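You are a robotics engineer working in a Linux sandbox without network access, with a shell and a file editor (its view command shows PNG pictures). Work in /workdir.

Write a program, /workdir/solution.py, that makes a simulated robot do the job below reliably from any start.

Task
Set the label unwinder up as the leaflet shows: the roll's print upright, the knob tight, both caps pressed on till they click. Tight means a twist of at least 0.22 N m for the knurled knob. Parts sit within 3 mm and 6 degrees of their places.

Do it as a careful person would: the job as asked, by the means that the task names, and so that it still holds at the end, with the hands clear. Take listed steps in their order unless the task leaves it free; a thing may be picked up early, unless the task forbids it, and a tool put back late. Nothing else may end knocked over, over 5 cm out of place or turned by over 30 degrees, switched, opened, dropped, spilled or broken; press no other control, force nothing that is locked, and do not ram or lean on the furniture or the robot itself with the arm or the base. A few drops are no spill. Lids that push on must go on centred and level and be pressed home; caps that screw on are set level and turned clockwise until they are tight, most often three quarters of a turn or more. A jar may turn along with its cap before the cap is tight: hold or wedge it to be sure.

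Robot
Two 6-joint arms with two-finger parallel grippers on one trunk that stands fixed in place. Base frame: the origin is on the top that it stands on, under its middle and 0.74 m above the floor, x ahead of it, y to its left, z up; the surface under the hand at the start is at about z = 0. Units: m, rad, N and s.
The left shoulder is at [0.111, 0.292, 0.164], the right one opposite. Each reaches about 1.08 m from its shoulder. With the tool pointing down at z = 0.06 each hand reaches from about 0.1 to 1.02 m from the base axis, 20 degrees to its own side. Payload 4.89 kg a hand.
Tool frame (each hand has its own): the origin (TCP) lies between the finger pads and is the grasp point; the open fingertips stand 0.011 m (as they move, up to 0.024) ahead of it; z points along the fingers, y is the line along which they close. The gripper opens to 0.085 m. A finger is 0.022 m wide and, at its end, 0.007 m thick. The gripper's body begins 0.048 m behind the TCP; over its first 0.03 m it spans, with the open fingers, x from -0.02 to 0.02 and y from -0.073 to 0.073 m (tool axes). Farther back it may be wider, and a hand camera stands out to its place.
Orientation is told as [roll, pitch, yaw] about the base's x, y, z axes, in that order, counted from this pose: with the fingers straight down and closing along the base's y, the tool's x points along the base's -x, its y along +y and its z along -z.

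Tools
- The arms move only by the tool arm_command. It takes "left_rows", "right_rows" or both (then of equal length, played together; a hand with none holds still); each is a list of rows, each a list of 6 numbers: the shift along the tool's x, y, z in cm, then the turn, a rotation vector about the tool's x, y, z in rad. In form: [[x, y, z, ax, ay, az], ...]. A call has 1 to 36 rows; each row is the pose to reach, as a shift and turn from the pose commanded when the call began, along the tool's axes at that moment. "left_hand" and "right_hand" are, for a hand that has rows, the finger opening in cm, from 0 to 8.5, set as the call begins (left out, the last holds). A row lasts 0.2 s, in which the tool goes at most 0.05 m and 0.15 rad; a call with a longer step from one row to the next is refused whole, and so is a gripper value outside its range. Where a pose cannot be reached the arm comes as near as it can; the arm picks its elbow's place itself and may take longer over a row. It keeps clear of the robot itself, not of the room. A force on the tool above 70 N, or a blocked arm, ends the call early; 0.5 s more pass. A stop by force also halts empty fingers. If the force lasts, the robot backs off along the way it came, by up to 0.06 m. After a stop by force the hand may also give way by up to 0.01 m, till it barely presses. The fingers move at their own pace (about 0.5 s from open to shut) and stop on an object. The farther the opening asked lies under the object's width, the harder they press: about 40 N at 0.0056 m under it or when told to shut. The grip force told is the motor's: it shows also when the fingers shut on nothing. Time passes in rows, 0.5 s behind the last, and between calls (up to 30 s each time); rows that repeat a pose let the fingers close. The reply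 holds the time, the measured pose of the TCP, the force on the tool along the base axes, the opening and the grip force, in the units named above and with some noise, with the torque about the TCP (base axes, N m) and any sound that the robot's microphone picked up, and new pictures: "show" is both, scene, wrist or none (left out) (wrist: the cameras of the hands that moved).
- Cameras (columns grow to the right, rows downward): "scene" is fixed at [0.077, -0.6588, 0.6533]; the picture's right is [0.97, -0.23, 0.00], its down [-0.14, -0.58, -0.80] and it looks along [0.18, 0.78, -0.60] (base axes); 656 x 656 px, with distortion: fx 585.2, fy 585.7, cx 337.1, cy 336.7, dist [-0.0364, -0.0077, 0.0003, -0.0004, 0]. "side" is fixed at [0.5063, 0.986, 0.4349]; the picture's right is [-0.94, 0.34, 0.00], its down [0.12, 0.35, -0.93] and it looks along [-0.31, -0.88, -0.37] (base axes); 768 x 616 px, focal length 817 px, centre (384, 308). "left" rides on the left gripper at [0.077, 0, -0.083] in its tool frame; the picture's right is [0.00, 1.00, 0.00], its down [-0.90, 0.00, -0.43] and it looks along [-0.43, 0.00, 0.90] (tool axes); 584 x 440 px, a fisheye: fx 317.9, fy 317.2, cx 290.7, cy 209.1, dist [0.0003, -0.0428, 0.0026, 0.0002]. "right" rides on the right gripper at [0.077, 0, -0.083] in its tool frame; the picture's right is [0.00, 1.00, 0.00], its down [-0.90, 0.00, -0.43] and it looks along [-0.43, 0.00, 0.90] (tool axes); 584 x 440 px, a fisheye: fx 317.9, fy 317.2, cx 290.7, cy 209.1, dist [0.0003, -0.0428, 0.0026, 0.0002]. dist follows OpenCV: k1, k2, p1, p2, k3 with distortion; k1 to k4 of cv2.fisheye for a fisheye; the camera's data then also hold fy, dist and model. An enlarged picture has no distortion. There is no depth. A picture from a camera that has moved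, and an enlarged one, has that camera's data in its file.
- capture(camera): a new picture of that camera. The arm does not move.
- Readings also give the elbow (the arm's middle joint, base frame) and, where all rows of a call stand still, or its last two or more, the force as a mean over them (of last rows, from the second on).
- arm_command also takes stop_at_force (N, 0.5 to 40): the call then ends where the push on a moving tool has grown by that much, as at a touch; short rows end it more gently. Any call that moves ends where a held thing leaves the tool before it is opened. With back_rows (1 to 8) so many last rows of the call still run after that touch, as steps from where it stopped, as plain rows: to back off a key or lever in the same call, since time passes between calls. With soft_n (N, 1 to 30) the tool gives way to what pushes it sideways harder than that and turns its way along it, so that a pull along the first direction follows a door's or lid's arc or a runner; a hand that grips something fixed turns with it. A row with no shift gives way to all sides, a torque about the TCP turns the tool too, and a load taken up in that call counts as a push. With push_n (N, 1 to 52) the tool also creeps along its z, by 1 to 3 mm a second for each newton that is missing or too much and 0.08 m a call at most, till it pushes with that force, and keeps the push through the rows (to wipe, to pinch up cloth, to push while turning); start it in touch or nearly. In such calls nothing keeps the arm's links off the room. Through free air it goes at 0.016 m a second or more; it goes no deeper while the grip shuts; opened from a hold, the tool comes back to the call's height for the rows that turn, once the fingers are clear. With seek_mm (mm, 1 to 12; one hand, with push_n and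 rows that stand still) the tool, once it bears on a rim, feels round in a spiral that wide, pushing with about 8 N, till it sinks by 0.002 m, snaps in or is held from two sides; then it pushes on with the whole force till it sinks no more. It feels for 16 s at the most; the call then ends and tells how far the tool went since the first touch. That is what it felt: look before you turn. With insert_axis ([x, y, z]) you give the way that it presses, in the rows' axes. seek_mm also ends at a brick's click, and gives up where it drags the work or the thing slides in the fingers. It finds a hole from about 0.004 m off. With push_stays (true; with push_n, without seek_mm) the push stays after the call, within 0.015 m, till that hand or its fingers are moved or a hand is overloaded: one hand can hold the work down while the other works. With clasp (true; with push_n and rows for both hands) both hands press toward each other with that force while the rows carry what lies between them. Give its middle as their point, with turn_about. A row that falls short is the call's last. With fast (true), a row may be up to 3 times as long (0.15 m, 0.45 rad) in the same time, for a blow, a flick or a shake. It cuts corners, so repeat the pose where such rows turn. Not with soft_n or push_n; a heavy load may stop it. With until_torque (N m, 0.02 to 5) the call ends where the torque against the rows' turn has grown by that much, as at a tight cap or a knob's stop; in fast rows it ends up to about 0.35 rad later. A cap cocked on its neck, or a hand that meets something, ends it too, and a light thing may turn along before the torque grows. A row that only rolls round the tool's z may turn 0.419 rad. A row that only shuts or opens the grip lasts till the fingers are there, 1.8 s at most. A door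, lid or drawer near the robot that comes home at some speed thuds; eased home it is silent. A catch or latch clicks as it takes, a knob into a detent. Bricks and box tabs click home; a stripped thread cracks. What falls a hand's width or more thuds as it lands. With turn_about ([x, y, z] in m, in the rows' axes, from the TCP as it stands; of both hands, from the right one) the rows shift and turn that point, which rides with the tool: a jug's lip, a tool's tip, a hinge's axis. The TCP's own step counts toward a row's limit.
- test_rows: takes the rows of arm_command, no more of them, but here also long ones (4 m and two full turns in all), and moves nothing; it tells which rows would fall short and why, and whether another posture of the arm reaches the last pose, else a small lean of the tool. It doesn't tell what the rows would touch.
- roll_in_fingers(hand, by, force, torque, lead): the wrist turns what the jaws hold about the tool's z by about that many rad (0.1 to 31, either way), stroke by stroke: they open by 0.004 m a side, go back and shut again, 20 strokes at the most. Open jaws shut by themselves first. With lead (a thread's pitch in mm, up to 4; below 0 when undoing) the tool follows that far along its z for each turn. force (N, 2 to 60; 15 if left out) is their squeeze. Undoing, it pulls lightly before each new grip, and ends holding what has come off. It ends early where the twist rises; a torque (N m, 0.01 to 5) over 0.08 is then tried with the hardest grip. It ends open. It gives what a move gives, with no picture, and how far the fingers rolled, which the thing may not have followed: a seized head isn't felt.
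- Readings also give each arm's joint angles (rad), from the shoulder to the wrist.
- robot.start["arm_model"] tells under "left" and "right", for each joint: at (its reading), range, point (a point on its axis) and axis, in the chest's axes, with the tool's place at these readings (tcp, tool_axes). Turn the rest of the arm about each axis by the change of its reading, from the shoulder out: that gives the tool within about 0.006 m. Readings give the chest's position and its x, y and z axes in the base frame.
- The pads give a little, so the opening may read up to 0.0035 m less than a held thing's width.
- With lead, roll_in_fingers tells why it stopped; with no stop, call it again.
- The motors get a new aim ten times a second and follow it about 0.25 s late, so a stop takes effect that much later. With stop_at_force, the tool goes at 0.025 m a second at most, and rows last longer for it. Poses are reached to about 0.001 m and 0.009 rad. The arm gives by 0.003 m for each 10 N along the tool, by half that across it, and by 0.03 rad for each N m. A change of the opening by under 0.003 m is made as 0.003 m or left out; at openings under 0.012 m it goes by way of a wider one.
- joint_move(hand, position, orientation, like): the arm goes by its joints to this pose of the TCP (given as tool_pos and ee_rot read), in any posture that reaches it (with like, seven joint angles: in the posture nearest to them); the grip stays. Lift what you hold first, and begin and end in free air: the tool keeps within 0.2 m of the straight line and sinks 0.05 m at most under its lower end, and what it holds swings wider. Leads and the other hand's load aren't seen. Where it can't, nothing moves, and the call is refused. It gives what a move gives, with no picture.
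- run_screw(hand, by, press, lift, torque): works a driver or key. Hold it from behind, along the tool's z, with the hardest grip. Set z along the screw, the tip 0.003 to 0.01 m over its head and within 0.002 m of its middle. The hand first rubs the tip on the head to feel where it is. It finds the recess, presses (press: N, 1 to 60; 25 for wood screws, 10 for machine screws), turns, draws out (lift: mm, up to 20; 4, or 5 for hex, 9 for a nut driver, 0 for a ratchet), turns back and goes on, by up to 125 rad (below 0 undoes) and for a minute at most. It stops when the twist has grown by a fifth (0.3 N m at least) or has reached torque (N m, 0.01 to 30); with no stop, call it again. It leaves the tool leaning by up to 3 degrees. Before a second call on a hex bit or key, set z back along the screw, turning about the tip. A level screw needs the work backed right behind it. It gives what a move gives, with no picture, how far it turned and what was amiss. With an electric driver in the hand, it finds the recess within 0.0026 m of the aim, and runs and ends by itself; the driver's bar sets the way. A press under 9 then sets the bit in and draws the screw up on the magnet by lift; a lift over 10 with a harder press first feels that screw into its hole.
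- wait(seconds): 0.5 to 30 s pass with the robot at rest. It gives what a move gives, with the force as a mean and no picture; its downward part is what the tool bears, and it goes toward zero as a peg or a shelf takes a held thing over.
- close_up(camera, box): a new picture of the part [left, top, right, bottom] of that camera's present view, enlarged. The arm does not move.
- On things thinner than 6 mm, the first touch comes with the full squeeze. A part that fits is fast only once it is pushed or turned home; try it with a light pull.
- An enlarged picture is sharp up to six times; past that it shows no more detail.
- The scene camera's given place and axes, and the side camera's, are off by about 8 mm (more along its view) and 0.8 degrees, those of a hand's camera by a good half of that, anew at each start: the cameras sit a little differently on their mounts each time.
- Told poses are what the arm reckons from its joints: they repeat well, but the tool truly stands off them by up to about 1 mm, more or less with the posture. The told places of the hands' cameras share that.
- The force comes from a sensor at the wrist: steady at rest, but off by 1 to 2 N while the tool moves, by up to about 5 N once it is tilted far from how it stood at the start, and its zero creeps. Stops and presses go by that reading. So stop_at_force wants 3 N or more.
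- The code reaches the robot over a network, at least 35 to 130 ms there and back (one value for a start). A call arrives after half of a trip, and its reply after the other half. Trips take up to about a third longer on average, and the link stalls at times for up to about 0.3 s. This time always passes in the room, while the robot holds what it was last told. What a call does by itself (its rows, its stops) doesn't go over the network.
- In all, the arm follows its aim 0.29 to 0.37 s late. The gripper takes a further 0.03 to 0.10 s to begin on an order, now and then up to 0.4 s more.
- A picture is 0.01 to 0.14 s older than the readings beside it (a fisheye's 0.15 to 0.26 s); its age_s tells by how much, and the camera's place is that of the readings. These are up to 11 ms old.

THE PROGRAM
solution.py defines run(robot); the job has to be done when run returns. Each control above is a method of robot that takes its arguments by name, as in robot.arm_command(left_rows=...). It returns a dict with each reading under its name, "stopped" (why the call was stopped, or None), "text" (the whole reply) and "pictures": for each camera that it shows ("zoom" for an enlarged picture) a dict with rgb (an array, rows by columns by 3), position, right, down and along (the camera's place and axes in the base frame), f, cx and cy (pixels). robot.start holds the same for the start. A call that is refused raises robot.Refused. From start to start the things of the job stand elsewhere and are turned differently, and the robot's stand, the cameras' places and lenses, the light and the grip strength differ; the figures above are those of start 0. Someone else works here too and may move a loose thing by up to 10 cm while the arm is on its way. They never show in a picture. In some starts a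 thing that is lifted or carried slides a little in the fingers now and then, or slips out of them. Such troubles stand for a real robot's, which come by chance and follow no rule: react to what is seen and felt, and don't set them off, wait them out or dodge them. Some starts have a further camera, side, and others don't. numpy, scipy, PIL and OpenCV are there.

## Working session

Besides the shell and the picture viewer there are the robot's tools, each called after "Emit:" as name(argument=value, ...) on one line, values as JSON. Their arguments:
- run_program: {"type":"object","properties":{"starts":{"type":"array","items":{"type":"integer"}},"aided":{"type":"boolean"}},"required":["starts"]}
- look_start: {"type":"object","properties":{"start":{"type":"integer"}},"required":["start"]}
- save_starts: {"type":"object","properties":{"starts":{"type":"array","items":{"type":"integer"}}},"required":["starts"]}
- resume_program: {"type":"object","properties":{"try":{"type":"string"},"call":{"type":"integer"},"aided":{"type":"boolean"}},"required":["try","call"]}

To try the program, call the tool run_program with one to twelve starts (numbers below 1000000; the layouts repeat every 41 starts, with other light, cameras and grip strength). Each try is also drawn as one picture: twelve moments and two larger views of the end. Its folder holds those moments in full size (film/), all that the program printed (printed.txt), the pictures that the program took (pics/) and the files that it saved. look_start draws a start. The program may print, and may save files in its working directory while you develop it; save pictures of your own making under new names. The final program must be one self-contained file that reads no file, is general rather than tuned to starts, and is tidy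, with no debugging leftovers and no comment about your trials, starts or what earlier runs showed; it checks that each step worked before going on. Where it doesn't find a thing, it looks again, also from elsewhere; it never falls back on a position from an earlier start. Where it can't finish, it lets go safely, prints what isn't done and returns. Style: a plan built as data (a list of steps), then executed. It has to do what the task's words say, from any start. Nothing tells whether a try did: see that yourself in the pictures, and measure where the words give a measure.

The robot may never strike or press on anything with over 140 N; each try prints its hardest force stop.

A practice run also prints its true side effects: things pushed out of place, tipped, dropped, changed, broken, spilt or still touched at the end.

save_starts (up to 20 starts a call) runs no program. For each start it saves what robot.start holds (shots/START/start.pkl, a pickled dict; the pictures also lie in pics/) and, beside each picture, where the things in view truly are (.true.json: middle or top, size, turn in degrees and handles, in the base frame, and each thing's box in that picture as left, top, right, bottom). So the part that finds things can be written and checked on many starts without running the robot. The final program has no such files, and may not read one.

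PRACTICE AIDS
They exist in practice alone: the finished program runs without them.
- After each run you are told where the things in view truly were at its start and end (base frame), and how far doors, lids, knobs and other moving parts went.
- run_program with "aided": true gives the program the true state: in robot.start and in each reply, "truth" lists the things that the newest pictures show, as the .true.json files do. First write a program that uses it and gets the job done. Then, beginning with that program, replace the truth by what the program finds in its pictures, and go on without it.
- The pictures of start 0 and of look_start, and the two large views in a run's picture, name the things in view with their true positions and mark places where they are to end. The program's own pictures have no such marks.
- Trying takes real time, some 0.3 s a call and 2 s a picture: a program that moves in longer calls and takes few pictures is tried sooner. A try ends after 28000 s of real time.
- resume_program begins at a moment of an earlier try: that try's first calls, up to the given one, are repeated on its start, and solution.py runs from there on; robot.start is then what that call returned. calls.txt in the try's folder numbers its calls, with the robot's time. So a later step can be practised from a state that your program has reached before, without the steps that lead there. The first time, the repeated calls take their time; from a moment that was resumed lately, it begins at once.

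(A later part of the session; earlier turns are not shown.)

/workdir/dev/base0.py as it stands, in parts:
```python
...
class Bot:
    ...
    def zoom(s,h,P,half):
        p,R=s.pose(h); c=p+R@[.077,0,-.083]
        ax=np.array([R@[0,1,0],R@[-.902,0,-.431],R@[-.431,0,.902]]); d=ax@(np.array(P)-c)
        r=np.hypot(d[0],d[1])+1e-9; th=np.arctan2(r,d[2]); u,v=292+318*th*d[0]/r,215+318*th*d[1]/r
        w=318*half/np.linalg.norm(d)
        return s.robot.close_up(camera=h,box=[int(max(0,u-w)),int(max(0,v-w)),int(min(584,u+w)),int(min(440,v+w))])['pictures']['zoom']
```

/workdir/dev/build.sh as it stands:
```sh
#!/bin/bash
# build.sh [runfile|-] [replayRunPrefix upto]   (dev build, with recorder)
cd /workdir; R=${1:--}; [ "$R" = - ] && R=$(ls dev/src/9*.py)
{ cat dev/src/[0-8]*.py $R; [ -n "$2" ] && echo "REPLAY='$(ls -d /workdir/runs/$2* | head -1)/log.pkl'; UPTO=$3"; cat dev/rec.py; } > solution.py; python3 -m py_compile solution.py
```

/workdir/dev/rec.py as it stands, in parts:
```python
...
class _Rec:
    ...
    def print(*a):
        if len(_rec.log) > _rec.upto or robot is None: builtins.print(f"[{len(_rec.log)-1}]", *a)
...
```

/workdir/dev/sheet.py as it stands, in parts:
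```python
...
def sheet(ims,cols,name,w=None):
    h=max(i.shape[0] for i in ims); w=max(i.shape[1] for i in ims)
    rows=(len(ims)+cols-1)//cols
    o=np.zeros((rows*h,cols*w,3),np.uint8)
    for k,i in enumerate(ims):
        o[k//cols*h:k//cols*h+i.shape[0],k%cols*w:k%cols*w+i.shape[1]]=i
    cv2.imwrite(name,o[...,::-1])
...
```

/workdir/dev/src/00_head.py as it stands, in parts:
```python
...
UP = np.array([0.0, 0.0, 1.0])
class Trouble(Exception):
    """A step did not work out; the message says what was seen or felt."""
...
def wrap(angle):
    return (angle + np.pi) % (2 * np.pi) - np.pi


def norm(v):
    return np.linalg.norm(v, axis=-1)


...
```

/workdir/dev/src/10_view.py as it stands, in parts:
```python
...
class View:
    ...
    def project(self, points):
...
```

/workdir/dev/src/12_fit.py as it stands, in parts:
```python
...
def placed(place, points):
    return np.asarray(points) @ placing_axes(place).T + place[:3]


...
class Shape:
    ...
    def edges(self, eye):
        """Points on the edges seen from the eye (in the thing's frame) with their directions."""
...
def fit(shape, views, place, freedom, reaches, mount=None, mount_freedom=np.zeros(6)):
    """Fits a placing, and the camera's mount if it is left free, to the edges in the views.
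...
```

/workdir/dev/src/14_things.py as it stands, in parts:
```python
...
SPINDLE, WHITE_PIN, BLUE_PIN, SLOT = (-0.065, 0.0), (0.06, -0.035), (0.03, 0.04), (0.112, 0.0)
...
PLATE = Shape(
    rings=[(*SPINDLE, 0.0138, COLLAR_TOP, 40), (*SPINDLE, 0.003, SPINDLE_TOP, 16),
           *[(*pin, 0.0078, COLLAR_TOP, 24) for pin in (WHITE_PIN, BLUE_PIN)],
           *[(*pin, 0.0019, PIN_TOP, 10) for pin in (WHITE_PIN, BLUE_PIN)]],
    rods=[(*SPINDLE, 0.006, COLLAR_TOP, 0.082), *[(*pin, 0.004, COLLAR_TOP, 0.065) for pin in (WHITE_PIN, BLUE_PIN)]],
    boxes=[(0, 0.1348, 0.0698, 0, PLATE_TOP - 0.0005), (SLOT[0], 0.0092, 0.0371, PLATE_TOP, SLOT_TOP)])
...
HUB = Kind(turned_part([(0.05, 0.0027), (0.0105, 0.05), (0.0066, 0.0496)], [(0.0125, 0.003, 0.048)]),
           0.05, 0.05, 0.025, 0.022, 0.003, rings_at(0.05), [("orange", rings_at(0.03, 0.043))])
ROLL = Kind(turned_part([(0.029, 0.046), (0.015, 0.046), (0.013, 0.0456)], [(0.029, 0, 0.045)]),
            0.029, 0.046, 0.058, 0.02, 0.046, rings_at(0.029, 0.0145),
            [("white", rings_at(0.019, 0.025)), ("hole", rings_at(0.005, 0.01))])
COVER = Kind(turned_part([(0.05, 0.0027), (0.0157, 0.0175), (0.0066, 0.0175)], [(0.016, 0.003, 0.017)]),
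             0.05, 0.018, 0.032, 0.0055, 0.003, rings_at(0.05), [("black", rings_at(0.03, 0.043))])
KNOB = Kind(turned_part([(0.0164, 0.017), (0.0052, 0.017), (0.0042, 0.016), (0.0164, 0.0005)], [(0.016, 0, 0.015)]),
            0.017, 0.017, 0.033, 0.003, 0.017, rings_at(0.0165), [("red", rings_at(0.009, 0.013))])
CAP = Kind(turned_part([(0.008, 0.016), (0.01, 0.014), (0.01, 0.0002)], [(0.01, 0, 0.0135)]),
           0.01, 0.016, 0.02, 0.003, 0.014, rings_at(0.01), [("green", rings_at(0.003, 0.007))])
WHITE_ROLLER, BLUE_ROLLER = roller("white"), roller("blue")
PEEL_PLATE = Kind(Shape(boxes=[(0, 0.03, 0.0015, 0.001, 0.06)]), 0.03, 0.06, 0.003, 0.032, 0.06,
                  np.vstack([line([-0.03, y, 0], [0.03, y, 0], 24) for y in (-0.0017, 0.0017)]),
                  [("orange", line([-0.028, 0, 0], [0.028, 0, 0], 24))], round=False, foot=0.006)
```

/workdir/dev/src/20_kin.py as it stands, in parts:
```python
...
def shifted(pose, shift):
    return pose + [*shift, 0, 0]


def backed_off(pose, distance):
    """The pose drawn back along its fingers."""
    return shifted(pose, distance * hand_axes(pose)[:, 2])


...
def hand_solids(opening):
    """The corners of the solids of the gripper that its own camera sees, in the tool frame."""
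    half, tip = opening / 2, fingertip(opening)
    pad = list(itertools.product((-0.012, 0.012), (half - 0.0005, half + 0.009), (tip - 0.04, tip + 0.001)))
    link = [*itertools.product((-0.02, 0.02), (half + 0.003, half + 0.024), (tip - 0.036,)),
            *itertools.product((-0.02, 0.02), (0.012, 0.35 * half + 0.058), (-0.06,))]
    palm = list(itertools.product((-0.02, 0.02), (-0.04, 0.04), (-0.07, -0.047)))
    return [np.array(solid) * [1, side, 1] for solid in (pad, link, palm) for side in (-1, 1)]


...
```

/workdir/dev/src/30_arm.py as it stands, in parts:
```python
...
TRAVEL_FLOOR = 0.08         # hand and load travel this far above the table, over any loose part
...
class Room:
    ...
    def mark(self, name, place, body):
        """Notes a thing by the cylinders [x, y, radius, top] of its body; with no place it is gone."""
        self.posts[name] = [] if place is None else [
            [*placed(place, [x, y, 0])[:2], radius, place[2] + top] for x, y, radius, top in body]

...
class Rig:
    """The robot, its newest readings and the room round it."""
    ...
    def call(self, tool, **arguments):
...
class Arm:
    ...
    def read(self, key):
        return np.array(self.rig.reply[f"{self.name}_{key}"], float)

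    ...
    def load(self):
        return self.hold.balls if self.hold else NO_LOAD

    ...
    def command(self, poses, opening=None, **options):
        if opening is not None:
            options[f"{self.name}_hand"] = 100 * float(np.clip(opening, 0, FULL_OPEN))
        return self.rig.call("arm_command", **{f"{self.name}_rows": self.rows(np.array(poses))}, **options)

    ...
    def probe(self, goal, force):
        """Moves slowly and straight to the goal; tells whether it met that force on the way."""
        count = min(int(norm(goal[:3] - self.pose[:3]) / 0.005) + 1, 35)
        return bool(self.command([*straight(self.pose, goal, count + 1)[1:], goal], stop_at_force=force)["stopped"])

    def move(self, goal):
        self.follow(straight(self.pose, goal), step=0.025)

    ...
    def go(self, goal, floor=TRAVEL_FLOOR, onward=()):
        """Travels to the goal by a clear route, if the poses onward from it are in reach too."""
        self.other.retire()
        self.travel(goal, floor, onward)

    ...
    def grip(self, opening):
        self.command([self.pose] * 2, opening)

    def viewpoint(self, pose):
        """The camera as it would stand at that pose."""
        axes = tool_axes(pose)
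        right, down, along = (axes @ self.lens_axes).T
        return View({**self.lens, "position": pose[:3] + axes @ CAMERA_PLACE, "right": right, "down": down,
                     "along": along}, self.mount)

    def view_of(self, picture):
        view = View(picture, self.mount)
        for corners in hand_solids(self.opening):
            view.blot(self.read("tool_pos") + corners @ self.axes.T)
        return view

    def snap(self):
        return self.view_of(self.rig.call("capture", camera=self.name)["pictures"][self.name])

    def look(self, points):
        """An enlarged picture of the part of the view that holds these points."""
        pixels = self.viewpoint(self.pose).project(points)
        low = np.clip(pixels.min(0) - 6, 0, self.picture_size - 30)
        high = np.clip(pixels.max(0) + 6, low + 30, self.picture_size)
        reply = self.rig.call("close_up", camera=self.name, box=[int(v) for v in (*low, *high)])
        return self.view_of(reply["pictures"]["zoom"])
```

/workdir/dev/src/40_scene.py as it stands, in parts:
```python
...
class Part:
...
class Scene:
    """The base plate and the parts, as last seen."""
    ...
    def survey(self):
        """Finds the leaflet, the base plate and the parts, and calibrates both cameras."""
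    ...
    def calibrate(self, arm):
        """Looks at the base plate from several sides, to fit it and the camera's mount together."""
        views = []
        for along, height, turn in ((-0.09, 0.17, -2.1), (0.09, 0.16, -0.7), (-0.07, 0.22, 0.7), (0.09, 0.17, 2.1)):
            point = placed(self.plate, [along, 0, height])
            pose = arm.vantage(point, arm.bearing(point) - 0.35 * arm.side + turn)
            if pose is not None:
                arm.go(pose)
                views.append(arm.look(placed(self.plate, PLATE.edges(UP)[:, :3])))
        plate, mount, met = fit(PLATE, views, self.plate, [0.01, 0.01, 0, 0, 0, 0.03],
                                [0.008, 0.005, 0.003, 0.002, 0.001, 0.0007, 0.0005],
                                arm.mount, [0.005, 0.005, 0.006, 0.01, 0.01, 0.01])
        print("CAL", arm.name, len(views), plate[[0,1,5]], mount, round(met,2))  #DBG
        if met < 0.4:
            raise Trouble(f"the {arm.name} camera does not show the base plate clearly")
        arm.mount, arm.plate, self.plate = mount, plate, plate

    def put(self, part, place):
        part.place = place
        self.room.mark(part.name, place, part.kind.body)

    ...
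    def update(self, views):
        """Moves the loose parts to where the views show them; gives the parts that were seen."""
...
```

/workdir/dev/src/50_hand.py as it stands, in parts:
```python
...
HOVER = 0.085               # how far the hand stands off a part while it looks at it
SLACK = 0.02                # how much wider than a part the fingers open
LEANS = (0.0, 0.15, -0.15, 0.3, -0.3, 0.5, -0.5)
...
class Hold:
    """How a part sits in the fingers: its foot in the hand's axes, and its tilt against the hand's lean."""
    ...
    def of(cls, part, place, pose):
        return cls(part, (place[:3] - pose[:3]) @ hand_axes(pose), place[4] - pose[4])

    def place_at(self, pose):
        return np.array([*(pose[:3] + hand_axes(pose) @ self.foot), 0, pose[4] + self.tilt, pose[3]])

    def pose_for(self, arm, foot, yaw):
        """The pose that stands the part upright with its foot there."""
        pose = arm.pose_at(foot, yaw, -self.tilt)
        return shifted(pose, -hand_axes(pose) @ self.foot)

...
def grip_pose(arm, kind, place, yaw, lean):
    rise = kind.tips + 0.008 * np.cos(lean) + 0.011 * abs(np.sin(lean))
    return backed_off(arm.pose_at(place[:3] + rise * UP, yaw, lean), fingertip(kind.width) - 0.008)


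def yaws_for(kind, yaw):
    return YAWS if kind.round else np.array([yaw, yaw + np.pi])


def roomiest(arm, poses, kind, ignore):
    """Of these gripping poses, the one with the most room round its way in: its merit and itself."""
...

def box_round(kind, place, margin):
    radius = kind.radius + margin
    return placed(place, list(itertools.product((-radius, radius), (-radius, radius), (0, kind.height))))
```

View /workdir/dev/sheet.png

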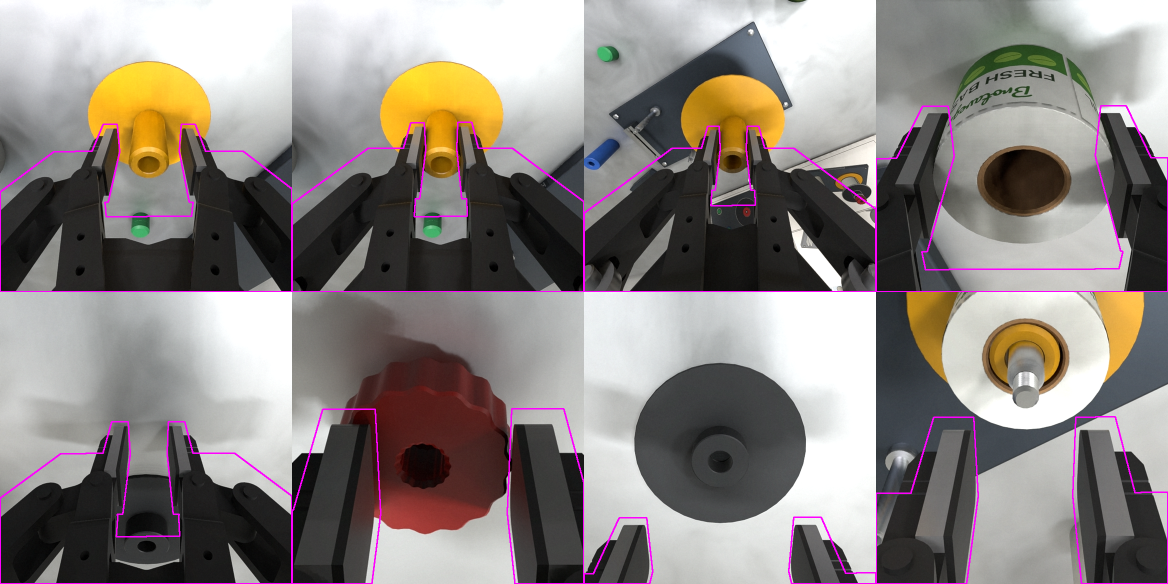

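```bash
cd /workdir; python3 - <<'E'
p='/workdir/dev/src/20_kin.py'; s=open(p).read()
s=s.replace("(0.012, 0.35 * half + 0.058), (-0.06,))]","(0.7 * half + 0.003, 0.35 * half + 0.058), (-0.06,))]").replace("(-0.07, -0.047)","(-0.07, -0.054)")
open(p,'w').write(s)
p='/workdir/dev/src/30_arm.py'; s=open(p).read()
a=s.index("    def look(")
s=s[:a]+'''    def look(self, shape, place, margin):
        """An enlarged picture of the part of the view that holds the shape, with that margin (m)."""
        camera = self.viewpoint(self.pose)
        pixels = camera.project(placed(place, shape.edges(UP)[:, :3]))
        margin *= self.lens["f"] / norm(place[:3] - camera.position)
        low = np.clip(pixels.min(0) - margin, 0, self.picture_size - 30)
        high = np.clip(pixels.max(0) + margin, low + 30, self.picture_size)
        reply = self.rig.call("close_up", camera=self.name, box=[int(v) for v in (*low, *high)])
        return self.view_of(reply["pictures"]["zoom"])


'''
open(p,'w').write(s)
p='/workdir/dev/src/40_scene.py'; s=open(p).read()
s=s.replace("arm.look(placed(self.plate, PLATE.edges(UP)[:, :3]))","arm.look(PLATE, self.plate, 0.005)")
open(p,'w').write(s)
p='/workdir/dev/src/50_hand.py'; s=open(p).read()
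s=s[:s.index("def box_round")]
s+='''def measure(arm, kind, place, reach):
    """Where a standing part is, from an enlarged picture; None if it isn't within reach (m) of that place."""
    view = arm.look(kind.shape, place, reach + 0.003)
    place, _, met = fit(kind.shape, [view], place, [reach, reach, 0, 0, 0, 0 if kind.round else 20 * reach],
                        [reach, 0.002, 0.001, 0.0005])
    print("   measure", place[[0,1,5]], round(met,2))  #DBG
    return place if met > 0.4 else None


@dataclass
class Step:
    """A step of the leaflet: a part goes onto its seat, from its foot at the mouth's height down to home."""
    part: Part
    seat: tuple
    mouth: float
    home: float
    fasten: object
    lean: float = 0.3           # how far the hand may lean for it


class Fitter:
    """Fetches parts and brings them to their seats."""

    def __init__(self, scene):
        self.scene, self.rig = scene, scene.rig
        self.arms = (self.rig.left, self.rig.right)

    def seat_pose(self, arm, hold, step):
        """The roomiest pose that holds the part at home on its seat: its merit and itself."""
        foot = placed(arm.plate, [*step.seat, step.home])
        poses = [hold.pose_for(arm, foot, yaw) for yaw in yaws_for(hold.part.kind, arm.plate[5] + np.pi / 2)]
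        return roomiest(arm, poses, hold.part.kind, [step.seat])

    def finishes(self, arm, hold, step):
        return abs(hold.tilt) < step.lean + 0.03 and self.seat_pose(arm, hold, step)[0] > 0.003

    def grasps(self, step, place, leans=LEANS):
        """Ways to take the part from that place, the best first: (whether it gets to its seat so, arm, pose)."""
        part, options = step.part, []
        for arm, lean in itertools.product(self.arms, leans):
            poses = [grip_pose(arm, part.kind, place, yaw, lean) for yaw in yaws_for(part.kind, place[5])]
            merit, pose = roomiest(arm, poses, part.kind, [part.name])
            if merit > -0.003:
                direct = merit > 0.003 and self.finishes(arm, Hold.of(part, place, pose), step)
                options.append((direct, merit - 0.08 * abs(lean) - 0.012 * arm.resting, arm, pose))
        options.sort(key=lambda option: option[:2], reverse=True)
        return [(direct, arm, pose) for direct, _, arm, pose in options]

    def hover(self, step):
        """Brings a hand over the part; gives the arm and the gripping pose."""
        for _, arm, pose in self.grasps(step, step.part.place):
            arm.grip(step.part.kind.width + SLACK)
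            try:
                arm.go(backed_off(pose, HOVER), onward=[pose])
            except NoWay:
                continue
            return arm, pose
        raise Trouble(f"no hand gets at the {step.part.name}")

    def straddle(self, step):
        """Puts open fingers round the part, wherever it is by now; gives the arm and the part's place."""
        part, kind = step.part, step.part.kind
        for _ in range(6):
            if part.place is None:
                self.scene.search(part)
            expected = part.place
            arm, pose = self.hover(step)
            print(part.name, arm.name, pose)  #DBG
            if part not in self.scene.update([arm.snap()]):
                self.scene.put(part, None)
            elif norm(part.place[:2] - expected[:2]) < 0.012:
                place = measure(arm, kind, part.place, 0.004)
                if place is None:
                    continue
                place[5] = pose[3] + (0 if kind.round else wrap(2 * (place[5] - pose[3])) / 2)
                pose = grip_pose(arm, kind, place, place[5], pose[4])
                arm.move(backed_off(pose, HOVER))
                if not arm.probe(pose, 5) and norm(arm.pose[:3] - pose[:3]) < 0.003:
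                    close = measure(arm, kind, place, 0.003)
                    if close is not None:
                        return arm, close
                arm.move(backed_off(arm.pose, norm(backed_off(pose, HOVER)[:3] - arm.pose[:3])))
        raise Trouble(f"the fingers do not get round the {part.name}")

    def pick(self, step):
        """Takes the part and lifts it; gives the arm that holds it."""
        part, kind = step.part, step.part.kind
        arm, place = self.straddle(step)
        arm.grip(kind.width - 0.008)
        print("   closed", arm.opening, arm.read("grasp_force"))  #DBG
        arm.hold = Hold.of(part, place, arm.pose)
        arm.hold.foot[1] = 0
        part.loose = False
        self.scene.put(part, None)
        self.check_hold(arm)
        arm.move(backed_off(arm.pose, TRAVEL_FLOOR / np.cos(arm.pose[4]) + 0.005))
        return arm

    def check_hold(self, arm):
        """Makes sure that the part is in the fingers, and notes how it sits there by now."""
        hold, kind = arm.hold, arm.hold.part.kind
        if arm.read("grasp_force") < 10 or abs(arm.opening - kind.width) > 0.004:
            raise Trouble(f"the {hold.part.name} is not in the fingers")
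        expected = hold.place_at(arm.pose)
        view = arm.look(kind.shape, expected, 0.01)
        place, _, met = fit(kind.shape, [view], expected, [0.003, 0.003, 0.003, 0, 0.05, 0], [0.003, 0.002, 0.001, 0.0005])
        seen = Hold.of(hold.part, place, arm.pose)
        print("   hold", (seen.foot - hold.foot) * 1000, round(seen.tilt - hold.tilt, 3), round(met, 2))  #DBG

    def present(self, arm, step):
        """Carries the held part to just over its seat's mouth; gives the pose at home."""
        _, home = self.seat_pose(arm, arm.hold, step)
        arm.go(shifted(home, (max(step.mouth + 0.02, TRAVEL_FLOOR + 0.005) - step.home) * UP), onward=[home])
        self.check_hold(arm)
        home = arm.hold.pose_for(arm, placed(arm.plate, [*step.seat, step.home]), home[3])
        arm.move(shifted(home, (step.mouth + 0.008 - step.home) * UP))
        return home

    def let_go(self, arm):
        """Opens the fingers and draws them clear; gives the place where the part was left."""
        kind, place = arm.hold.part.kind, arm.hold.place_at(arm.pose)
        arm.grip(kind.width + 0.014)
        arm.hold = None
        arm.move(backed_off(arm.pose, max(0.05, 0.15 - arm.pose[2])))
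        return place


'''
open(p,'w').write(s)
E
cat > dev/x5.py <<'E'
def say(A,tag):
    r=A.rig.reply
    print(tag,A.pose,'F',A.read('contact_force'),'T',A.read('wrist_torque'),'w',A.read('width'),A.read('grasp_force'),'foot',A.hold.place_at(A.pose)[2].round(4) if A.hold else '',[l[:330] for l in r['text'].split('\n') if not l.startswith(('left_','right_','chest','time','left joints','right joints'))])
def mk():
    return {n:Step(Part(n,k),seat,mouth,home,None,lean) for n,k,seat,mouth,home,lean in [("hub",HUB,SPINDLE,.094,.016,.3),("roll",ROLL,SPINDLE,.094,.019,.3),("cover",COVER,SPINDLE,.094,.066,.3),("knob",KNOB,SPINDLE,.094,.084,0),("white",WHITE_ROLLER,WHITE_PIN,.074,.016,.3),("blue",BLUE_ROLLER,BLUE_PIN,.074,.016,.3),("cap1",CAP,WHITE_PIN,.074,.066,.15),("cap2",CAP,BLUE_PIN,.074,.066,.15),("peel",PEEL_PLATE,SLOT,.026,.01,.5)]}
def fitted(F,st,pl):
    F.rig.room.mark('tmp',pl,st.part.kind.body); F.rig.room.posts[st.seat]+=F.rig.room.posts.pop('tmp')
def simple(F,st,f=8):
    A=F.pick(st); home=F.present(A,st); A.probe(shifted(home,-.004*UP),f); say(A,'in'); pl=F.let_go(A); fitted(F,st,pl)
def first(robot):
    rig=Rig(robot); S=mk(); sc=Scene(rig,[s.part for s in S.values()]); sc.survey(); F=Fitter(sc)
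    for n in ('hub','roll','cover','white','blue'): simple(F,S[n])
    st=S['knob']; A=F.pick(st); home=F.present(A,st); A.probe(shifted(home,-.004*UP),5); say(A,'in')
    return F,S,A,home
def run(robot):
    first(robot)
E
dev/build.sh dev/x5.py
```

```text
(no output)
```

Emit:
run_program(starts=[0], aided=true)

```text
start 0: the program ran to its end; ended at 292 s after 177 calls; force stops 0; side effects: reel knob is still touched; picture: runs/013_start0/film.png
truly, at the start (base frame, m): hub flange middle [0.144, 0.11, 0.025], turned -95.0 degrees; basil label roll middle [0.249, 0.262, 0.023], turned 13.0 degrees; cover flange middle [0.459, 0.399, 0.009], turned -129.0 degrees; guide roller middle [0.314, -0.133, 0.025], turned -171.0 degrees; guide roller middle [0.479, 0.079, 0.025], turned 1.0 degrees; peel plate middle [0.424, -0.141, 0.036], turned -77.0 degrees; knurled knob middle [0.298, 0.458, 0.009], turned -140.0 degrees; retaining cap middle [0.199, -0.006, 0.008], turned -132.0 degrees; retaining cap middle [0.5, -0.201, 0.008], turned 179.0 degrees; leaflet middle [0.632, 0.089, 0.133], turned -90.0 degrees; plate stand middle [0.424, -0.141, 0.008], turned -77.0 degrees
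truly, at the end (base frame, m): hub flange middle [0.335, 0.12, 0.041], turned -124.0 degrees; basil label roll middle [0.335, 0.121, 0.042], turned -1.0 degrees; cover flange middle [0.335, 0.12, 0.075], turned -129.0 degrees; guide roller middle [0.375, 0.025, 0.041], turned -156.0 degrees; guide roller middle [0.3, -0.005, 0.041], turned 46.0 degrees; peel plate middle [0.424, -0.141, 0.036], turned -77.0 degrees; knurled knob middle [0.335, 0.12, 0.1], turned -155.0 degrees; retaining cap middle [0.199, -0.006, 0.008], turned -132.0 degrees; retaining cap middle [0.5, -0.201, 0.008], turned 179.0 degrees; leaflet middle [0.632, 0.089, 0.133], turned -90.0 degrees; plate stand middle [0.424, -0.141, 0.008], turned -77.0 degrees
584 0.789  0.004 ] F [0.1 0.8 0.8] T [-0.1   0.02  0.01] w 0.0564 38.6 foot 0.0188 ["stopped in row 19 (right hand): the force on the tool changed by as much as was asked; the commanded pose now lies on the row's line, as far along as the tool got"]
[110] cover right [ 0.4559  0.3985  0.0298  0.7854 -0.15  ]
[112]    measure [0.4582 0.4003 0.    ] 0.75
[115]    measure [0.4588 0.4004 0.7854] 0.82
[116]    closed 0.0316 38.5
[117]    hold [-1.107   0.4481  1.2531] 0.002 0.75
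[121]    hold [-1.3652  0.6455  1.6318] 0.001 0.69
[123] in [ 0.3328  0.1189  0.0961  0.7862 -0.152 ] F [-0.4 -0.5  2.9] T [ 0.01 -0.05  0.01] w 0.0316 39.3 foot 0.0658 ["stopped in row 10 (right hand): the force on the tool changed by as much as was asked; the commanded pose now lies on the row's line, as far along as the tool got"]
[128] white right [0.4785 0.0749 0.0434 0.5236 0.    ]
[130]    measure [0.478  0.0801 0.    ] 0.97
[133]    measure [0.4783 0.0803 0.5236] 0.86
[134]    closed 0.0258 39.1
[135]    hold [-0.6769  0.6262  0.7355] 0.001 0.9
[139]    hold [-0.0767  0.7622  0.0666] -0.0 0.87
[141] in [ 0.2994 -0.0043  0.0599  1.307   0.007 ] F [0.  0.3 1.2] T [-0.03  0.    0.02] w 0.0258 38.7 foot 0.0165 ["stopped in row 16 (right hand): the force on the tool changed by as much as was asked; the commanded pose now lies on the row's line, as far along as the tool got"]
[146] blue right [ 0.3135 -0.133   0.0434  1.0472  0.    ]
[148]    measure [ 0.3137 -0.1326  0.    ] 0.99
[151]    measure [ 0.314  -0.1322  1.0472] 0.88
[152]    closed 0.0255 38.9
[153]    hold [-0.5356  0.6969  0.5577] -0.001 0.91
[157]    hold [-0.6117  0.3674  0.2558] -0.0 0.92
[159] in [ 0.3745  0.0255  0.0599  1.309  -0.004 ] F [0.1 0.5 1.5] T [-0.07  0.    0.  ] w 0.0255 38.2 foot 0.0159 ["stopped in row 16 (right hand): the force on the tool changed by as much as was asked; the commanded pose now lies on the row's line, as far along as the tool got"]
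[164] knob right [ 0.2953  0.4567  0.0272  1.0472 -0.15  ]
[166]    measure [0.2967 0.4586 0.    ] 0.77
[169]    measure [0.2967 0.4589 1.0472] 0.9
[170]    closed 0.0337 38.9
[171]    hold [ 0.7287  0.5992 -0.4594] 0.001 0.84
[175]    hold [ 1.1421  0.5028 -1.283 ] -0.007 0.81
[177] in [ 0.333   0.1187  0.1187  0.7867 -0.154 ] F [ 1.8 -1.  -2.2] T [-0.02  0.16  0.01] w 0.0333 38.9 foot 0.0914 ["stopped in row 4 (right hand): the force on the tool changed by as much as was asked; the commanded pose now lies on the row's line, as far along as the tool got"]
```

```bash
cd /workdir; cat dev/x5.py | head -n -2 > dev/x7.py; cat >> dev/x7.py <<'E'
def run(robot):
    F,S,A,home=first(robot); st=S['knob']; k=KNOB
    pl=F.let_go(A); print(pl)
    g=grip_pose(A,k,pl,A.pose[3],0); A.move(shifted(g,.03*UP))
    v=A.look(k.shape,pl,.01); print(fit(k.shape,[v],pl,[.003,.003,.003,.05,.05,0],[.003,.002,.001,.0005]))
    A.probe(g,5); say(A,'regrip')
    A.grip(k.width-.008); say(A,'closed'); A.hold=Hold.of(st.part,pl,A.pose)
    for i in range(4):
        F.rig.call('roll_in_fingers',hand=A.name,by=12,force=20,torque=.3,lead=1.25); say(A,'roll')
        v=A.look(k.shape,pl,.01); pl,_,met=fit(k.shape,[v],A.hold.place_at(A.pose),[.001,.001,.003,.05,.05,0],[.003,.002,.001,.0005]); print(pl,met)
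E
dev/build.sh dev/x7.py 013 177
```

```text
(no output)
```

Emit:
resume_program(try="runs/013_start0", call=177, aided=true)

```text
start 0: the program ran to its end; ended at 498 s after 14 calls; force stops 0; side effects: none; picture: runs/014_start0/film.png
truly, at the start (base frame, m): hub flange middle [0.144, 0.11, 0.025], turned -95.0 degrees; basil label roll middle [0.249, 0.262, 0.023], turned 13.0 degrees; cover flange middle [0.459, 0.399, 0.009], turned -129.0 degrees; guide roller middle [0.314, -0.133, 0.025], turned -171.0 degrees; guide roller middle [0.479, 0.079, 0.025], turned 1.0 degrees; peel plate middle [0.424, -0.141, 0.036], turned -77.0 degrees; knurled knob middle [0.298, 0.458, 0.009], turned -140.0 degrees; retaining cap middle [0.199, -0.006, 0.008], turned -132.0 degrees; retaining cap middle [0.5, -0.201, 0.008], turned 179.0 degrees; leaflet middle [0.632, 0.089, 0.133], turned -90.0 degrees; plate stand middle [0.424, -0.141, 0.008], turned -77.0 degrees
truly, at the end (base frame, m): hub flange middle [0.335, 0.12, 0.041], turned -124.0 degrees; basil label roll middle [0.335, 0.121, 0.042], turned -1.0 degrees; cover flange middle [0.334, 0.12, 0.075], turned -129.0 degrees; guide roller middle [0.375, 0.025, 0.041], turned -156.0 degrees; guide roller middle [0.3, -0.005, 0.041], turned 46.0 degrees; peel plate middle [0.424, -0.141, 0.036], turned -77.0 degrees; knurled knob middle [0.335, 0.12, 0.092], turned 160.0 degrees; retaining cap middle [0.199, -0.006, 0.008], turned -132.0 degrees; retaining cap middle [0.5, -0.201, 0.008], turned 179.0 degrees; leaflet middle [0.632, 0.089, 0.133], turned -90.0 degrees; plate stand middle [0.424, -0.141, 0.008], turned -77.0 degrees
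solution.py:146: RuntimeWarning: divide by zero encountered in scalar divide
  spread = np.arccos(min(radius / np.hypot(eye[0] - x, eye[1] - y), 1))
[177] in [ 0.333   0.1187  0.1187  0.7867 -0.154 ] F [ 1.8 -1.  -2.2] T [-0.02  0.16  0.01] w 0.0333 38.9 foot 0.0914 ["stopped in row 4 (right hand): the force on the tool changed by as much as was asked; the commanded pose now lies on the row's line, as far along as the tool got"]
[179] [ 0.3348  0.1205  0.0914  0.     -0.006   0.7867]
[181] (array([ 0.3358,  0.1229,  0.0899,  0.0055, -0.0792,  0.7867]), array([0., 0., 0., 0., 0., 0.]), np.float64(0.831081081081081))
[182] regrip [ 0.3343  0.1203  0.1178  0.787  -0.    ] F [ 0.3 -0.4  0.5] T [0.06 0.06 0.03] w 0.0473 0.0 foot  []
[183] closed [0.3344 0.1204 0.1182 0.787  0.007 ] F [0.9 0.7 0.8] T [-0.06  0.14  0.  ] w 0.0333 38.9 foot  []
[184] roll [ 0.3346  0.1201  0.1154 -1.791   0.01  ] F [0.1 0.3 0.5] T [-0.04  0.02  0.  ] w 0.05 0.0 foot 0.0886 ['fingers rolled: 12.008', 'strokes: 5']
[185] [ 0.3339  0.1204  0.0893 -0.0196  0.0004 -1.791 ] 0.8456375838926175
[186] roll [ 0.3344  0.12    0.1131 -1.22   -0.003 ] F [0.6 0.2 0.6] T [-0.03  0.1   0.02] w 0.049 0.0 foot 0.0863 ['fingers rolled: 12.008', 'strokes: 5']
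[187] [ 0.334   0.1208  0.0873 -0.017   0.0095 -1.22  ] 0.8456375838926175
[188] roll [ 0.3346  0.12    0.1112 -0.651  -0.005 ] F [0.2 0.2 0.4] T [-0.04  0.04  0.01] w 0.049 0.1 foot 0.0844 ['fingers rolled: 12.008', 'strokes: 5']
[189] [ 0.3348  0.1194  0.0841 -0.0282 -0.0228 -0.651 ] 0.8590604026845637
[190] roll [ 0.3345  0.1201  0.1105  0.97   -0.005 ] F [0.1 0.6 0.6] T [-0.07  0.03  0.02] w 0.049 0.1 foot 0.0837 ['fingers rolled: 2.339', 'strokes: 3', 'stopped: the twist at the wrist rose to the torque asked for']
[191] [ 0.3344  0.1211  0.0841  0.0125 -0.0106  0.97  ] 0.8648648648648649
```

```bash
cd /workdir; python3 - <<'E'
import pickle
log=pickle.load(open('runs/014_start0/log.pkl','rb'))
print({k:v for k,v in log[190][2].items() if not k.startswith(('left','right_j','truth','text','pictures','chest'))}); print([log[i][2]['time'] for i in (183,184,186,188,190)])
E
sed -i 's/^def run(robot):/def second(robot):/' dev/x7.py; cat >> dev/x7.py <<'E'
    return F,S,A,pl
def run(robot):
    F,S,A,pl=second(robot); k=KNOB
    for T in (.25,.35,.5):
        A.grip(k.width-.008); say(A,'closed')
        p=A.pose; A.command([p+[0,0,0,-.02*i,0] for i in range(1,26)],until_torque=T); say(A,'twist'); 
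        A.grip(k.width+.012); say(A,'open')
    pl=F.let_go(A); fitted(F,S['knob'],pl)
    st=S['cap1']; A=F.pick(st); home=F.present(A,st); A.probe(shifted(home,-.004*UP),5); say(A,'touch')
    for f in (8,12,16,20,25,30):
        A.command([A.pose]*5,push_n=f); say(A,f'push{f}')
    A.probe(shifted(A.pose,.004*UP),5); say(A,'pull')
    pl=F.let_go(A); fitted(F,st,pl); A.look(CAP.shape,pl,.02)
    st=S['cap2']; A=F.pick(st); home=F.present(A,st); A.probe(shifted(home,-.012*UP),35); say(A,'touch35')
    pl=F.let_go(A); fitted(F,st,pl); A.look(CAP.shape,pl,.02)
    simple(F,S['peel']); A.look(PLATE,A.plate,.01)
E
dev/build.sh dev/x7.py 014 191
```

```text
{'stopped': 'the twist at the wrist rose to the torque asked for', 'time': 498.3, 'right_tool_pos': [0.3345, 0.1201, 0.1105], 'right_ee_rot': [-0.009, -0.005, 0.97], 'right_contact_force': [0.1, 0.6, 0.6], 'right_mean force': [0.01, 0.59, 0.51], 'right_wrist_torque': [-0.07, 0.03, 0.02], 'right_width': 0.049, 'right_grasp_force': 0.1, 'right_elbow': [0.154, -0.2949, 0.5589], 'fingers rolled': 2.339, 'strokes': 3}
[330.2, 372.2, 423.0, 474.1, 498.3]
```

Emit:
resume_program(try="runs/014_start0", call=191, aided=true)

```text
start 0: the program ran to its end; ended at 635 s after 79 calls; force stops 0; side effects: none; picture: runs/015_start0/film.png
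truly, at the start (base frame, m): hub flange middle [0.144, 0.11, 0.025], turned -95.0 degrees; basil label roll middle [0.249, 0.262, 0.023], turned 13.0 degrees; cover flange middle [0.459, 0.399, 0.009], turned -129.0 degrees; guide roller middle [0.314, -0.133, 0.025], turned -171.0 degrees; guide roller middle [0.479, 0.079, 0.025], turned 1.0 degrees; peel plate middle [0.424, -0.141, 0.036], turned -77.0 degrees; knurled knob middle [0.298, 0.458, 0.009], turned -140.0 degrees; retaining cap middle [0.199, -0.006, 0.008], turned -132.0 degrees; retaining cap middle [0.5, -0.201, 0.008], turned 179.0 degrees; leaflet middle [0.632, 0.089, 0.133], turned -90.0 degrees; plate stand middle [0.424, -0.141, 0.008], turned -77.0 degrees
truly, at the end (base frame, m): hub flange middle [0.335, 0.12, 0.041], turned -124.0 degrees; basil label roll middle [0.335, 0.121, 0.042], turned -1.0 degrees; cover flange middle [0.334, 0.12, 0.075], turned -129.0 degrees; guide roller middle [0.375, 0.025, 0.041], turned -156.0 degrees; guide roller middle [0.3, -0.005, 0.041], turned 46.0 degrees; peel plate middle [0.335, -0.057, 0.04], turned -180.0 degrees; knurled knob middle [0.335, 0.12, 0.092], turned 159.0 degrees; retaining cap middle [0.3, -0.005, 0.075], turned -130.0 degrees; retaining cap middle [0.375, 0.025, 0.075], turned -106.0 degrees; plate stand middle [0.424, -0.141, 0.008], turned -77.0 degrees; thick roller middle [0.31, -0.342, 0.03], turned -90.0 degrees; leaflet middle [0.632, 0.089, 0.133], turned -90.0 degrees; thinnest roller middle [0.31, -0.4, 0.03], turned -90.0 degrees; thumb nut middle [0.435, -0.415, 0.009], turned -90.0 degrees; roller rack middle [0.31, -0.43, 0.017], turned -90.0 degrees; thickest roller middle [0.31, -0.458, 0.03], turned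 -90.0 degrees
.0449 0.2 foot 0.0833 []
[205] cap1 right [ 0.1971 -0.0054  0.0267  0.7854  0.    ]
[207]    measure [ 0.1986 -0.0047  0.    ] 0.98
[210]    measure [ 0.1987 -0.0048  0.7854] 0.97
[211]    closed 0.0201 40.2
[212]    hold [-1.1263  0.5928  1.6737] 0.004 0.95
[216]    hold [-0.6992  0.5319  1.0729] -0.001 0.98
[218] touch [ 0.3002 -0.0041  0.0933  0.791  -0.002 ] F [ 3.5  1.6 -1.8] T [-0.01  0.    0.04] w 0.0201 39.6 foot 0.0665 ['heard: snap', "stopped in row 6 (right hand): the force on the tool changed by as much as was asked; the commanded pose now lies on the row's line, as far along as the tool got"]
[219] push8 [ 0.3002 -0.0041  0.0933  0.792   0.    ] F [-0.1 -0.8  8.6] T [-0.11  0.08  0.04] w 0.0201 39.8 foot 0.0665 []
[220] push12 [ 0.3002 -0.0041  0.0933  0.791  -0.    ] F [-0.7 -1.3 11.2] T [-0.11  0.08  0.03] w 0.0201 39.9 foot 0.0665 []
[221] push16 [ 0.3002 -0.0041  0.0933  0.791  -0.    ] F [-1.8 -2.2 16.4] T [-0.17  0.12  0.04] w 0.0201 39.6 foot 0.0665 []
[222] push20 [ 0.3    -0.0041  0.0932  0.79   -0.003 ] F [-3.4 -3.1 18.8] T [-0.06  0.1   0.  ] w 0.0201 39.4 foot 0.0664 []
[223] push25 [ 0.3002 -0.0041  0.0931  0.791   0.    ] F [-4.3 -4.5 24.9] T [-0.16  0.06  0.02] w 0.0201 39.9 foot 0.0663 []
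[224] push30 [ 0.3004 -0.0039  0.0921  0.791  -0.004 ] F [-1.9 -5.8 27.9] T [-0.17  0.08  0.  ] w 0.0201 39.8 foot 0.0653 []
[225] pull [ 0.3004 -0.0039  0.0921  0.791  -0.002 ] F [ 0.8 -2.9 16.7] T [-0.14  0.    0.01] w 0.0201 39.9 foot 0.0653 []
[231] cap2 right [ 0.4871 -0.2004  0.0267 -0.2618  0.    ]
[235] cap2 right [ 0.4998 -0.2008  0.0267  0.      0.    ]
[237]    measure [ 0.5    -0.1998  0.    ] 0.97
[240]    measure [ 0.5004 -0.2     0.    ] 1.0
[241]    closed 0.0201 40.2
[242]    hold [-0.9035  0.3741  0.9113] 0.004 1.0
[246]    hold [-0.0978  0.4718  0.8257] 0.003 0.99
[248] touch35 [ 0.3748  0.0258  0.0916  1.302  -0.002 ] F [-5.1 -3.3 28.8] T [-0.27  0.21  0.03] w 0.0201 39.9 foot 0.0647 ['heard: snap']
[254] peel right [ 0.4232 -0.1432  0.0619  1.84    0.    ]
[256]    measure [ 0.4234 -0.1405  1.7995] 0.9
[259]    measure [ 0.4236 -0.1409  1.8008] 1.0
[260]    closed 0.0027 35.0
[261]    hold [ 0. -0.  0.] 0.0 0.0
[265]    hold [-0.  0.  0.] 0.0 0.0
[267] in [ 0.3352 -0.0566  0.0658  0.002  -0.002 ] F [0.3 0.8 1.5] T [-0.11  0.04  0.03] w 0.0027 35.0 foot 0.0098 ["stopped in row 7 (right hand): the force on the tool changed by as much as was asked; the commanded pose now lies on the row's line, as far along as the tool got"]
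```

```bash
cd /workdir; grep -v Warn runs/015*/printed.txt | sed 's/the commanded pose now lies.*//' | cut -c1-330 | head -30
```

```text
  spread = np.arccos(min(radius / np.hypot(eye[0] - x, eye[1] - y), 1))
[191] [ 0.3344  0.1211  0.0841  0.0125 -0.0106  0.97  ] 0.8648648648648649
[192] closed [ 0.3345  0.1199  0.1104  0.969  -0.007 ] F [-0.3  0.9  0.9] T [-0.3  -0.34  0.07] w 0.0326 39.0 foot 0.0836 []
[193] twist [ 0.3345  0.1198  0.1103  0.955  -0.007 ] F [-2.1  1.9  0.2] T [ 0.   -0.06 -0.28] w 0.0326 38.7 foot 0.0835 ['stopped in row 3 (right hand): the torque grew by the amount asked; the commanded pose is now the measured one']
[194] open [ 0.3345  0.1198  0.1102  0.965  -0.007 ] F [-0.1  0.5  0.5] T [-0.07  0.    0.02] w 0.0449 0.0 foot 0.0834 []
[195] closed [ 0.3345  0.1198  0.1104  0.963  -0.007 ] F [ 0.6  1.4 -0.4] T [-0.44 -0.4   0.05] w 0.0326 39.4 foot 0.0836 []
[196] twist [ 0.3345  0.1198  0.1103  0.951  -0.007 ] F [-1.   2.5  0.3] T [-0.3  -0.34 -0.06] w 0.0326 39.3 foot 0.0835 ['stopped in row 3 (right hand): the torque grew by the amount asked; the commanded pose is now the measured one']
[197] open [ 0.3345  0.1198  0.1102  0.96   -0.007 ] F [ 0.9 -0.2 -0.4] T [0.03 0.14 0.04] w 0.0449 0.1 foot 0.0834 []
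[198] closed [ 0.3345  0.1198  0.1103  0.96   -0.007 ] F [ 2.2 -1.2  0.7] T [ 0.06  0.33 -0.11] w 0.0326 38.6 foot 0.0835 []
[199] twist [ 0.3345  0.1198  0.1102  0.937  -0.007 ] F [ 0.7 -0.5  0. ] T [-0.12 -0.02 -0.33] w 0.0326 38.5 foot 0.0834 ['stopped in row 3 (right hand): the torque grew by the amount asked; the commanded pose is now the measured one']
[200] open [ 0.3345  0.1197  0.1101  0.948  -0.007 ] F [0.1 0.7 0.1] T [-0.09  0.03  0.02] w 0.0449 0.2 foot 0.0833 []
[205] cap1 right [ 0.1971 -0.0054  0.0267  0.7854  0.    ]
[207]    measure [ 0.1986 -0.0047  0.    ] 0.98
[210]    measure [ 0.1987 -0.0048  0.7854] 0.97
[211]    closed 0.0201 40.2
[212]    hold [-1.1263  0.5928  1.6737] 0.004 0.95
[216]    hold [-0.6992  0.5319  1.0729] -0.001 0.98
[218] touch [ 0.3002 -0.0041  0.0933  0.791  -0.002 ] F [ 3.5  1.6 -1.8] T [-0.01  0.    0.04] w 0.0201 39.6 foot 0.0665 ['heard: snap', "stopped in row 6 (right hand): the force on the tool changed by as much as was asked; 
[219] push8 [ 0.3002 -0.0041  0.0933  0.792   0.    ] F [-0.1 -0.8  8.6] T [-0.11  0.08  0.04] w 0.0201 39.8 foot 0.0665 []
[220] push12 [ 0.3002 -0.0041  0.0933  0.791  -0.    ] F [-0.7 -1.3 11.2] T [-0.11  0.08  0.03] w 0.0201 39.9 foot 0.0665 []
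[221] push16 [ 0.3002 -0.0041  0.0933  0.791  -0.    ] F [-1.8 -2.2 16.4] T [-0.17  0.12  0.04] w 0.0201 39.6 foot 0.0665 []
[222] push20 [ 0.3    -0.0041  0.0932  0.79   -0.003 ] F [-3.4 -3.1 18.8] T [-0.06  0.1   0.  ] w 0.0201 39.4 foot 0.0664 []
[223] push25 [ 0.3002 -0.0041  0.0931  0.791   0.    ] F [-4.3 -4.5 24.9] T [-0.16  0.06  0.02] w 0.0201 39.9 foot 0.0663 []
[224] push30 [ 0.3004 -0.0039  0.0921  0.791  -0.004 ] F [-1.9 -5.8 27.9] T [-0.17  0.08  0.  ] w 0.0201 39.8 foot 0.0653 []
[225] pull [ 0.3004 -0.0039  0.0921  0.791  -0.002 ] F [ 0.8 -2.9 16.7] T [-0.14  0.    0.01] w 0.0201 39.9 foot 0.0653 []
[231] cap2 right [ 0.4871 -0.2004  0.0267 -0.2618  0.    ]
[235] cap2 right [ 0.4998 -0.2008  0.0267  0.      0.    ]
[237]    measure [ 0.5    -0.1998  0.    ] 0.97
[240]    measure [ 0.5004 -0.2     0.    ] 1.0
[241]    closed 0.0201 40.2
```

```bash
cd /workdir; ls runs/015_start0/pics | tail -4; ls runs/015_start0/film; python3 - <<'E'
import cv2,glob,numpy as np,pickle
log=pickle.load(open('runs/015_start0/log.pkl','rb')); print({k:v for k,v in log[218][2].items() if not k.startswith(('left','right','truth','text','pictures','chest'))})
a=cv2.imread(sorted(glob.glob('runs/015_start0/pics/*zoom.png'))[-1])
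b=cv2.imread('runs/010_start0/pics/000_scene.png')[170:440,440:656]; b=cv2.resize(b,None,fx=584/270,fy=584/270,interpolation=cv2.INTER_CUBIC)
fs=sorted(glob.glob('runs/015_start0/pics/*zoom.png')); 
idx=[i for i,(n,k,r) in enumerate(log) if n=='close_up'][-3:-1]
c=[cv2.resize(cv2.imdecode(log[i][2]['pictures']['zoom']['rgb'],1)[...,::-1],(292,292)) for i in idx]
cv2.imwrite('dev/sheet.png',np.hstack([a,b,np.vstack(c)]))
E
```

```text
307_zoom.json
307_zoom.png
312_zoom.json
312_zoom.png
00_290s.png
01_323s.png
02_372s.png
03_372s.png
04_423s.png
05_474s.png
06_530s.png
07_559s.png
08_588s.png
09_588s.png
10_620s.png
11_635s.png
{'stopped': "stopped in row 6 (right hand): the force on the tool changed by as much as was asked; the commanded pose now lies on the row's line, as far along as the tool got", 'time': 563.9, 'heard': 'snap', 'stopped in row 6 (right hand)': "the force on the tool changed by as much as was asked; the commanded pose now lies on the row's line, as far along as the tool got"}
```

View /workdir/dev/sheet.png

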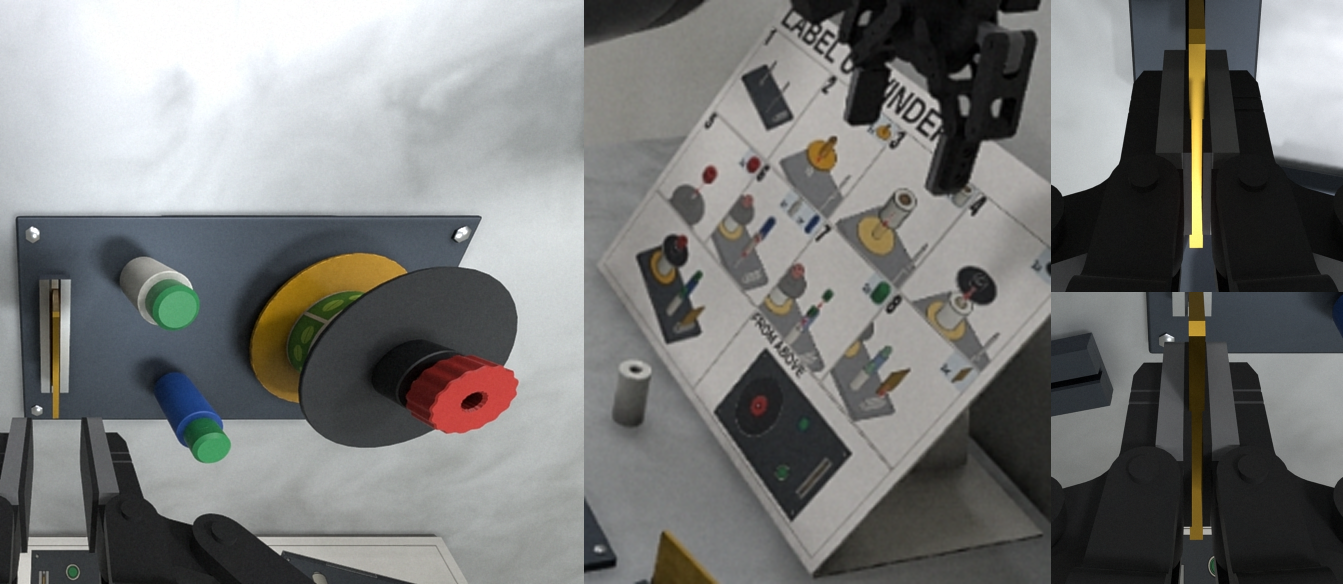

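```bash
cd /workdir; python3 -c "
import cv2; a=cv2.imread('runs/015_start0/film.png'); print(a.shape); h=a.shape[0]; cv2.imwrite('dev/sheet.png',a[int(h*.55):])"
```

```text
(1000, 1280, 3)
```

View /workdir/dev/sheet.png

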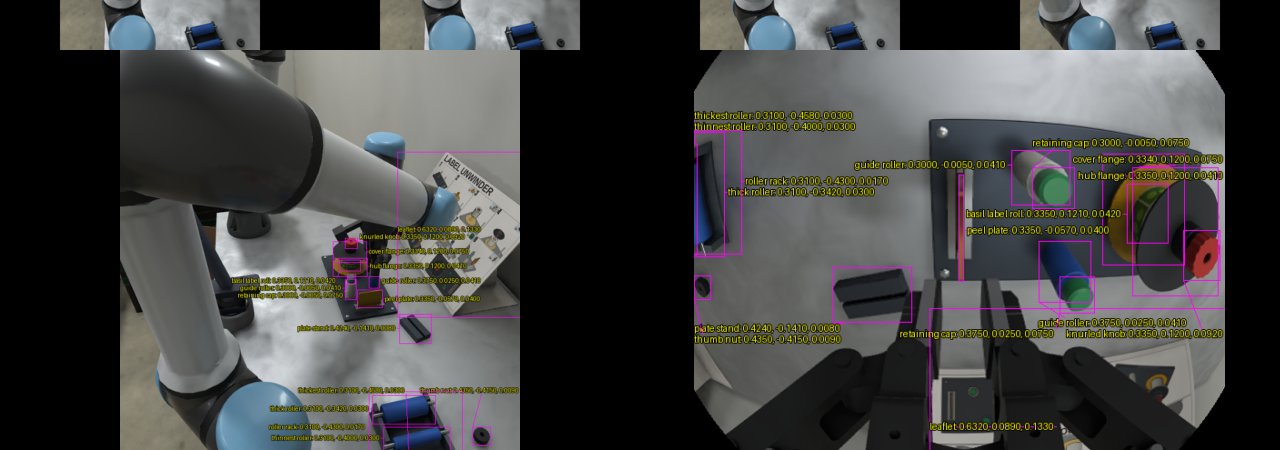

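```bash
cd /workdir; python3 - <<'E'
import cv2,glob,numpy as np,pickle
log=pickle.load(open('runs/015_start0/log.pkl','rb'))
im=lambda i:cv2.imdecode(log[i][2]['pictures']['zoom']['rgb'],1)[...,::-1]
a=cv2.imread('runs/010_start0/pics/094_zoom.png')[170:450,190:420]; a=cv2.resize(a,None,fx=584/280,fy=584/280,interpolation=cv2.INTER_CUBIC)
cv2.imwrite('dev/sheet.png',np.hstack([a,im(256)[:,170:414],im(259)[:,170:414],im(261)[:,170:414],im(265)[:,170:414]]))
E
```

```text
(no output)
```

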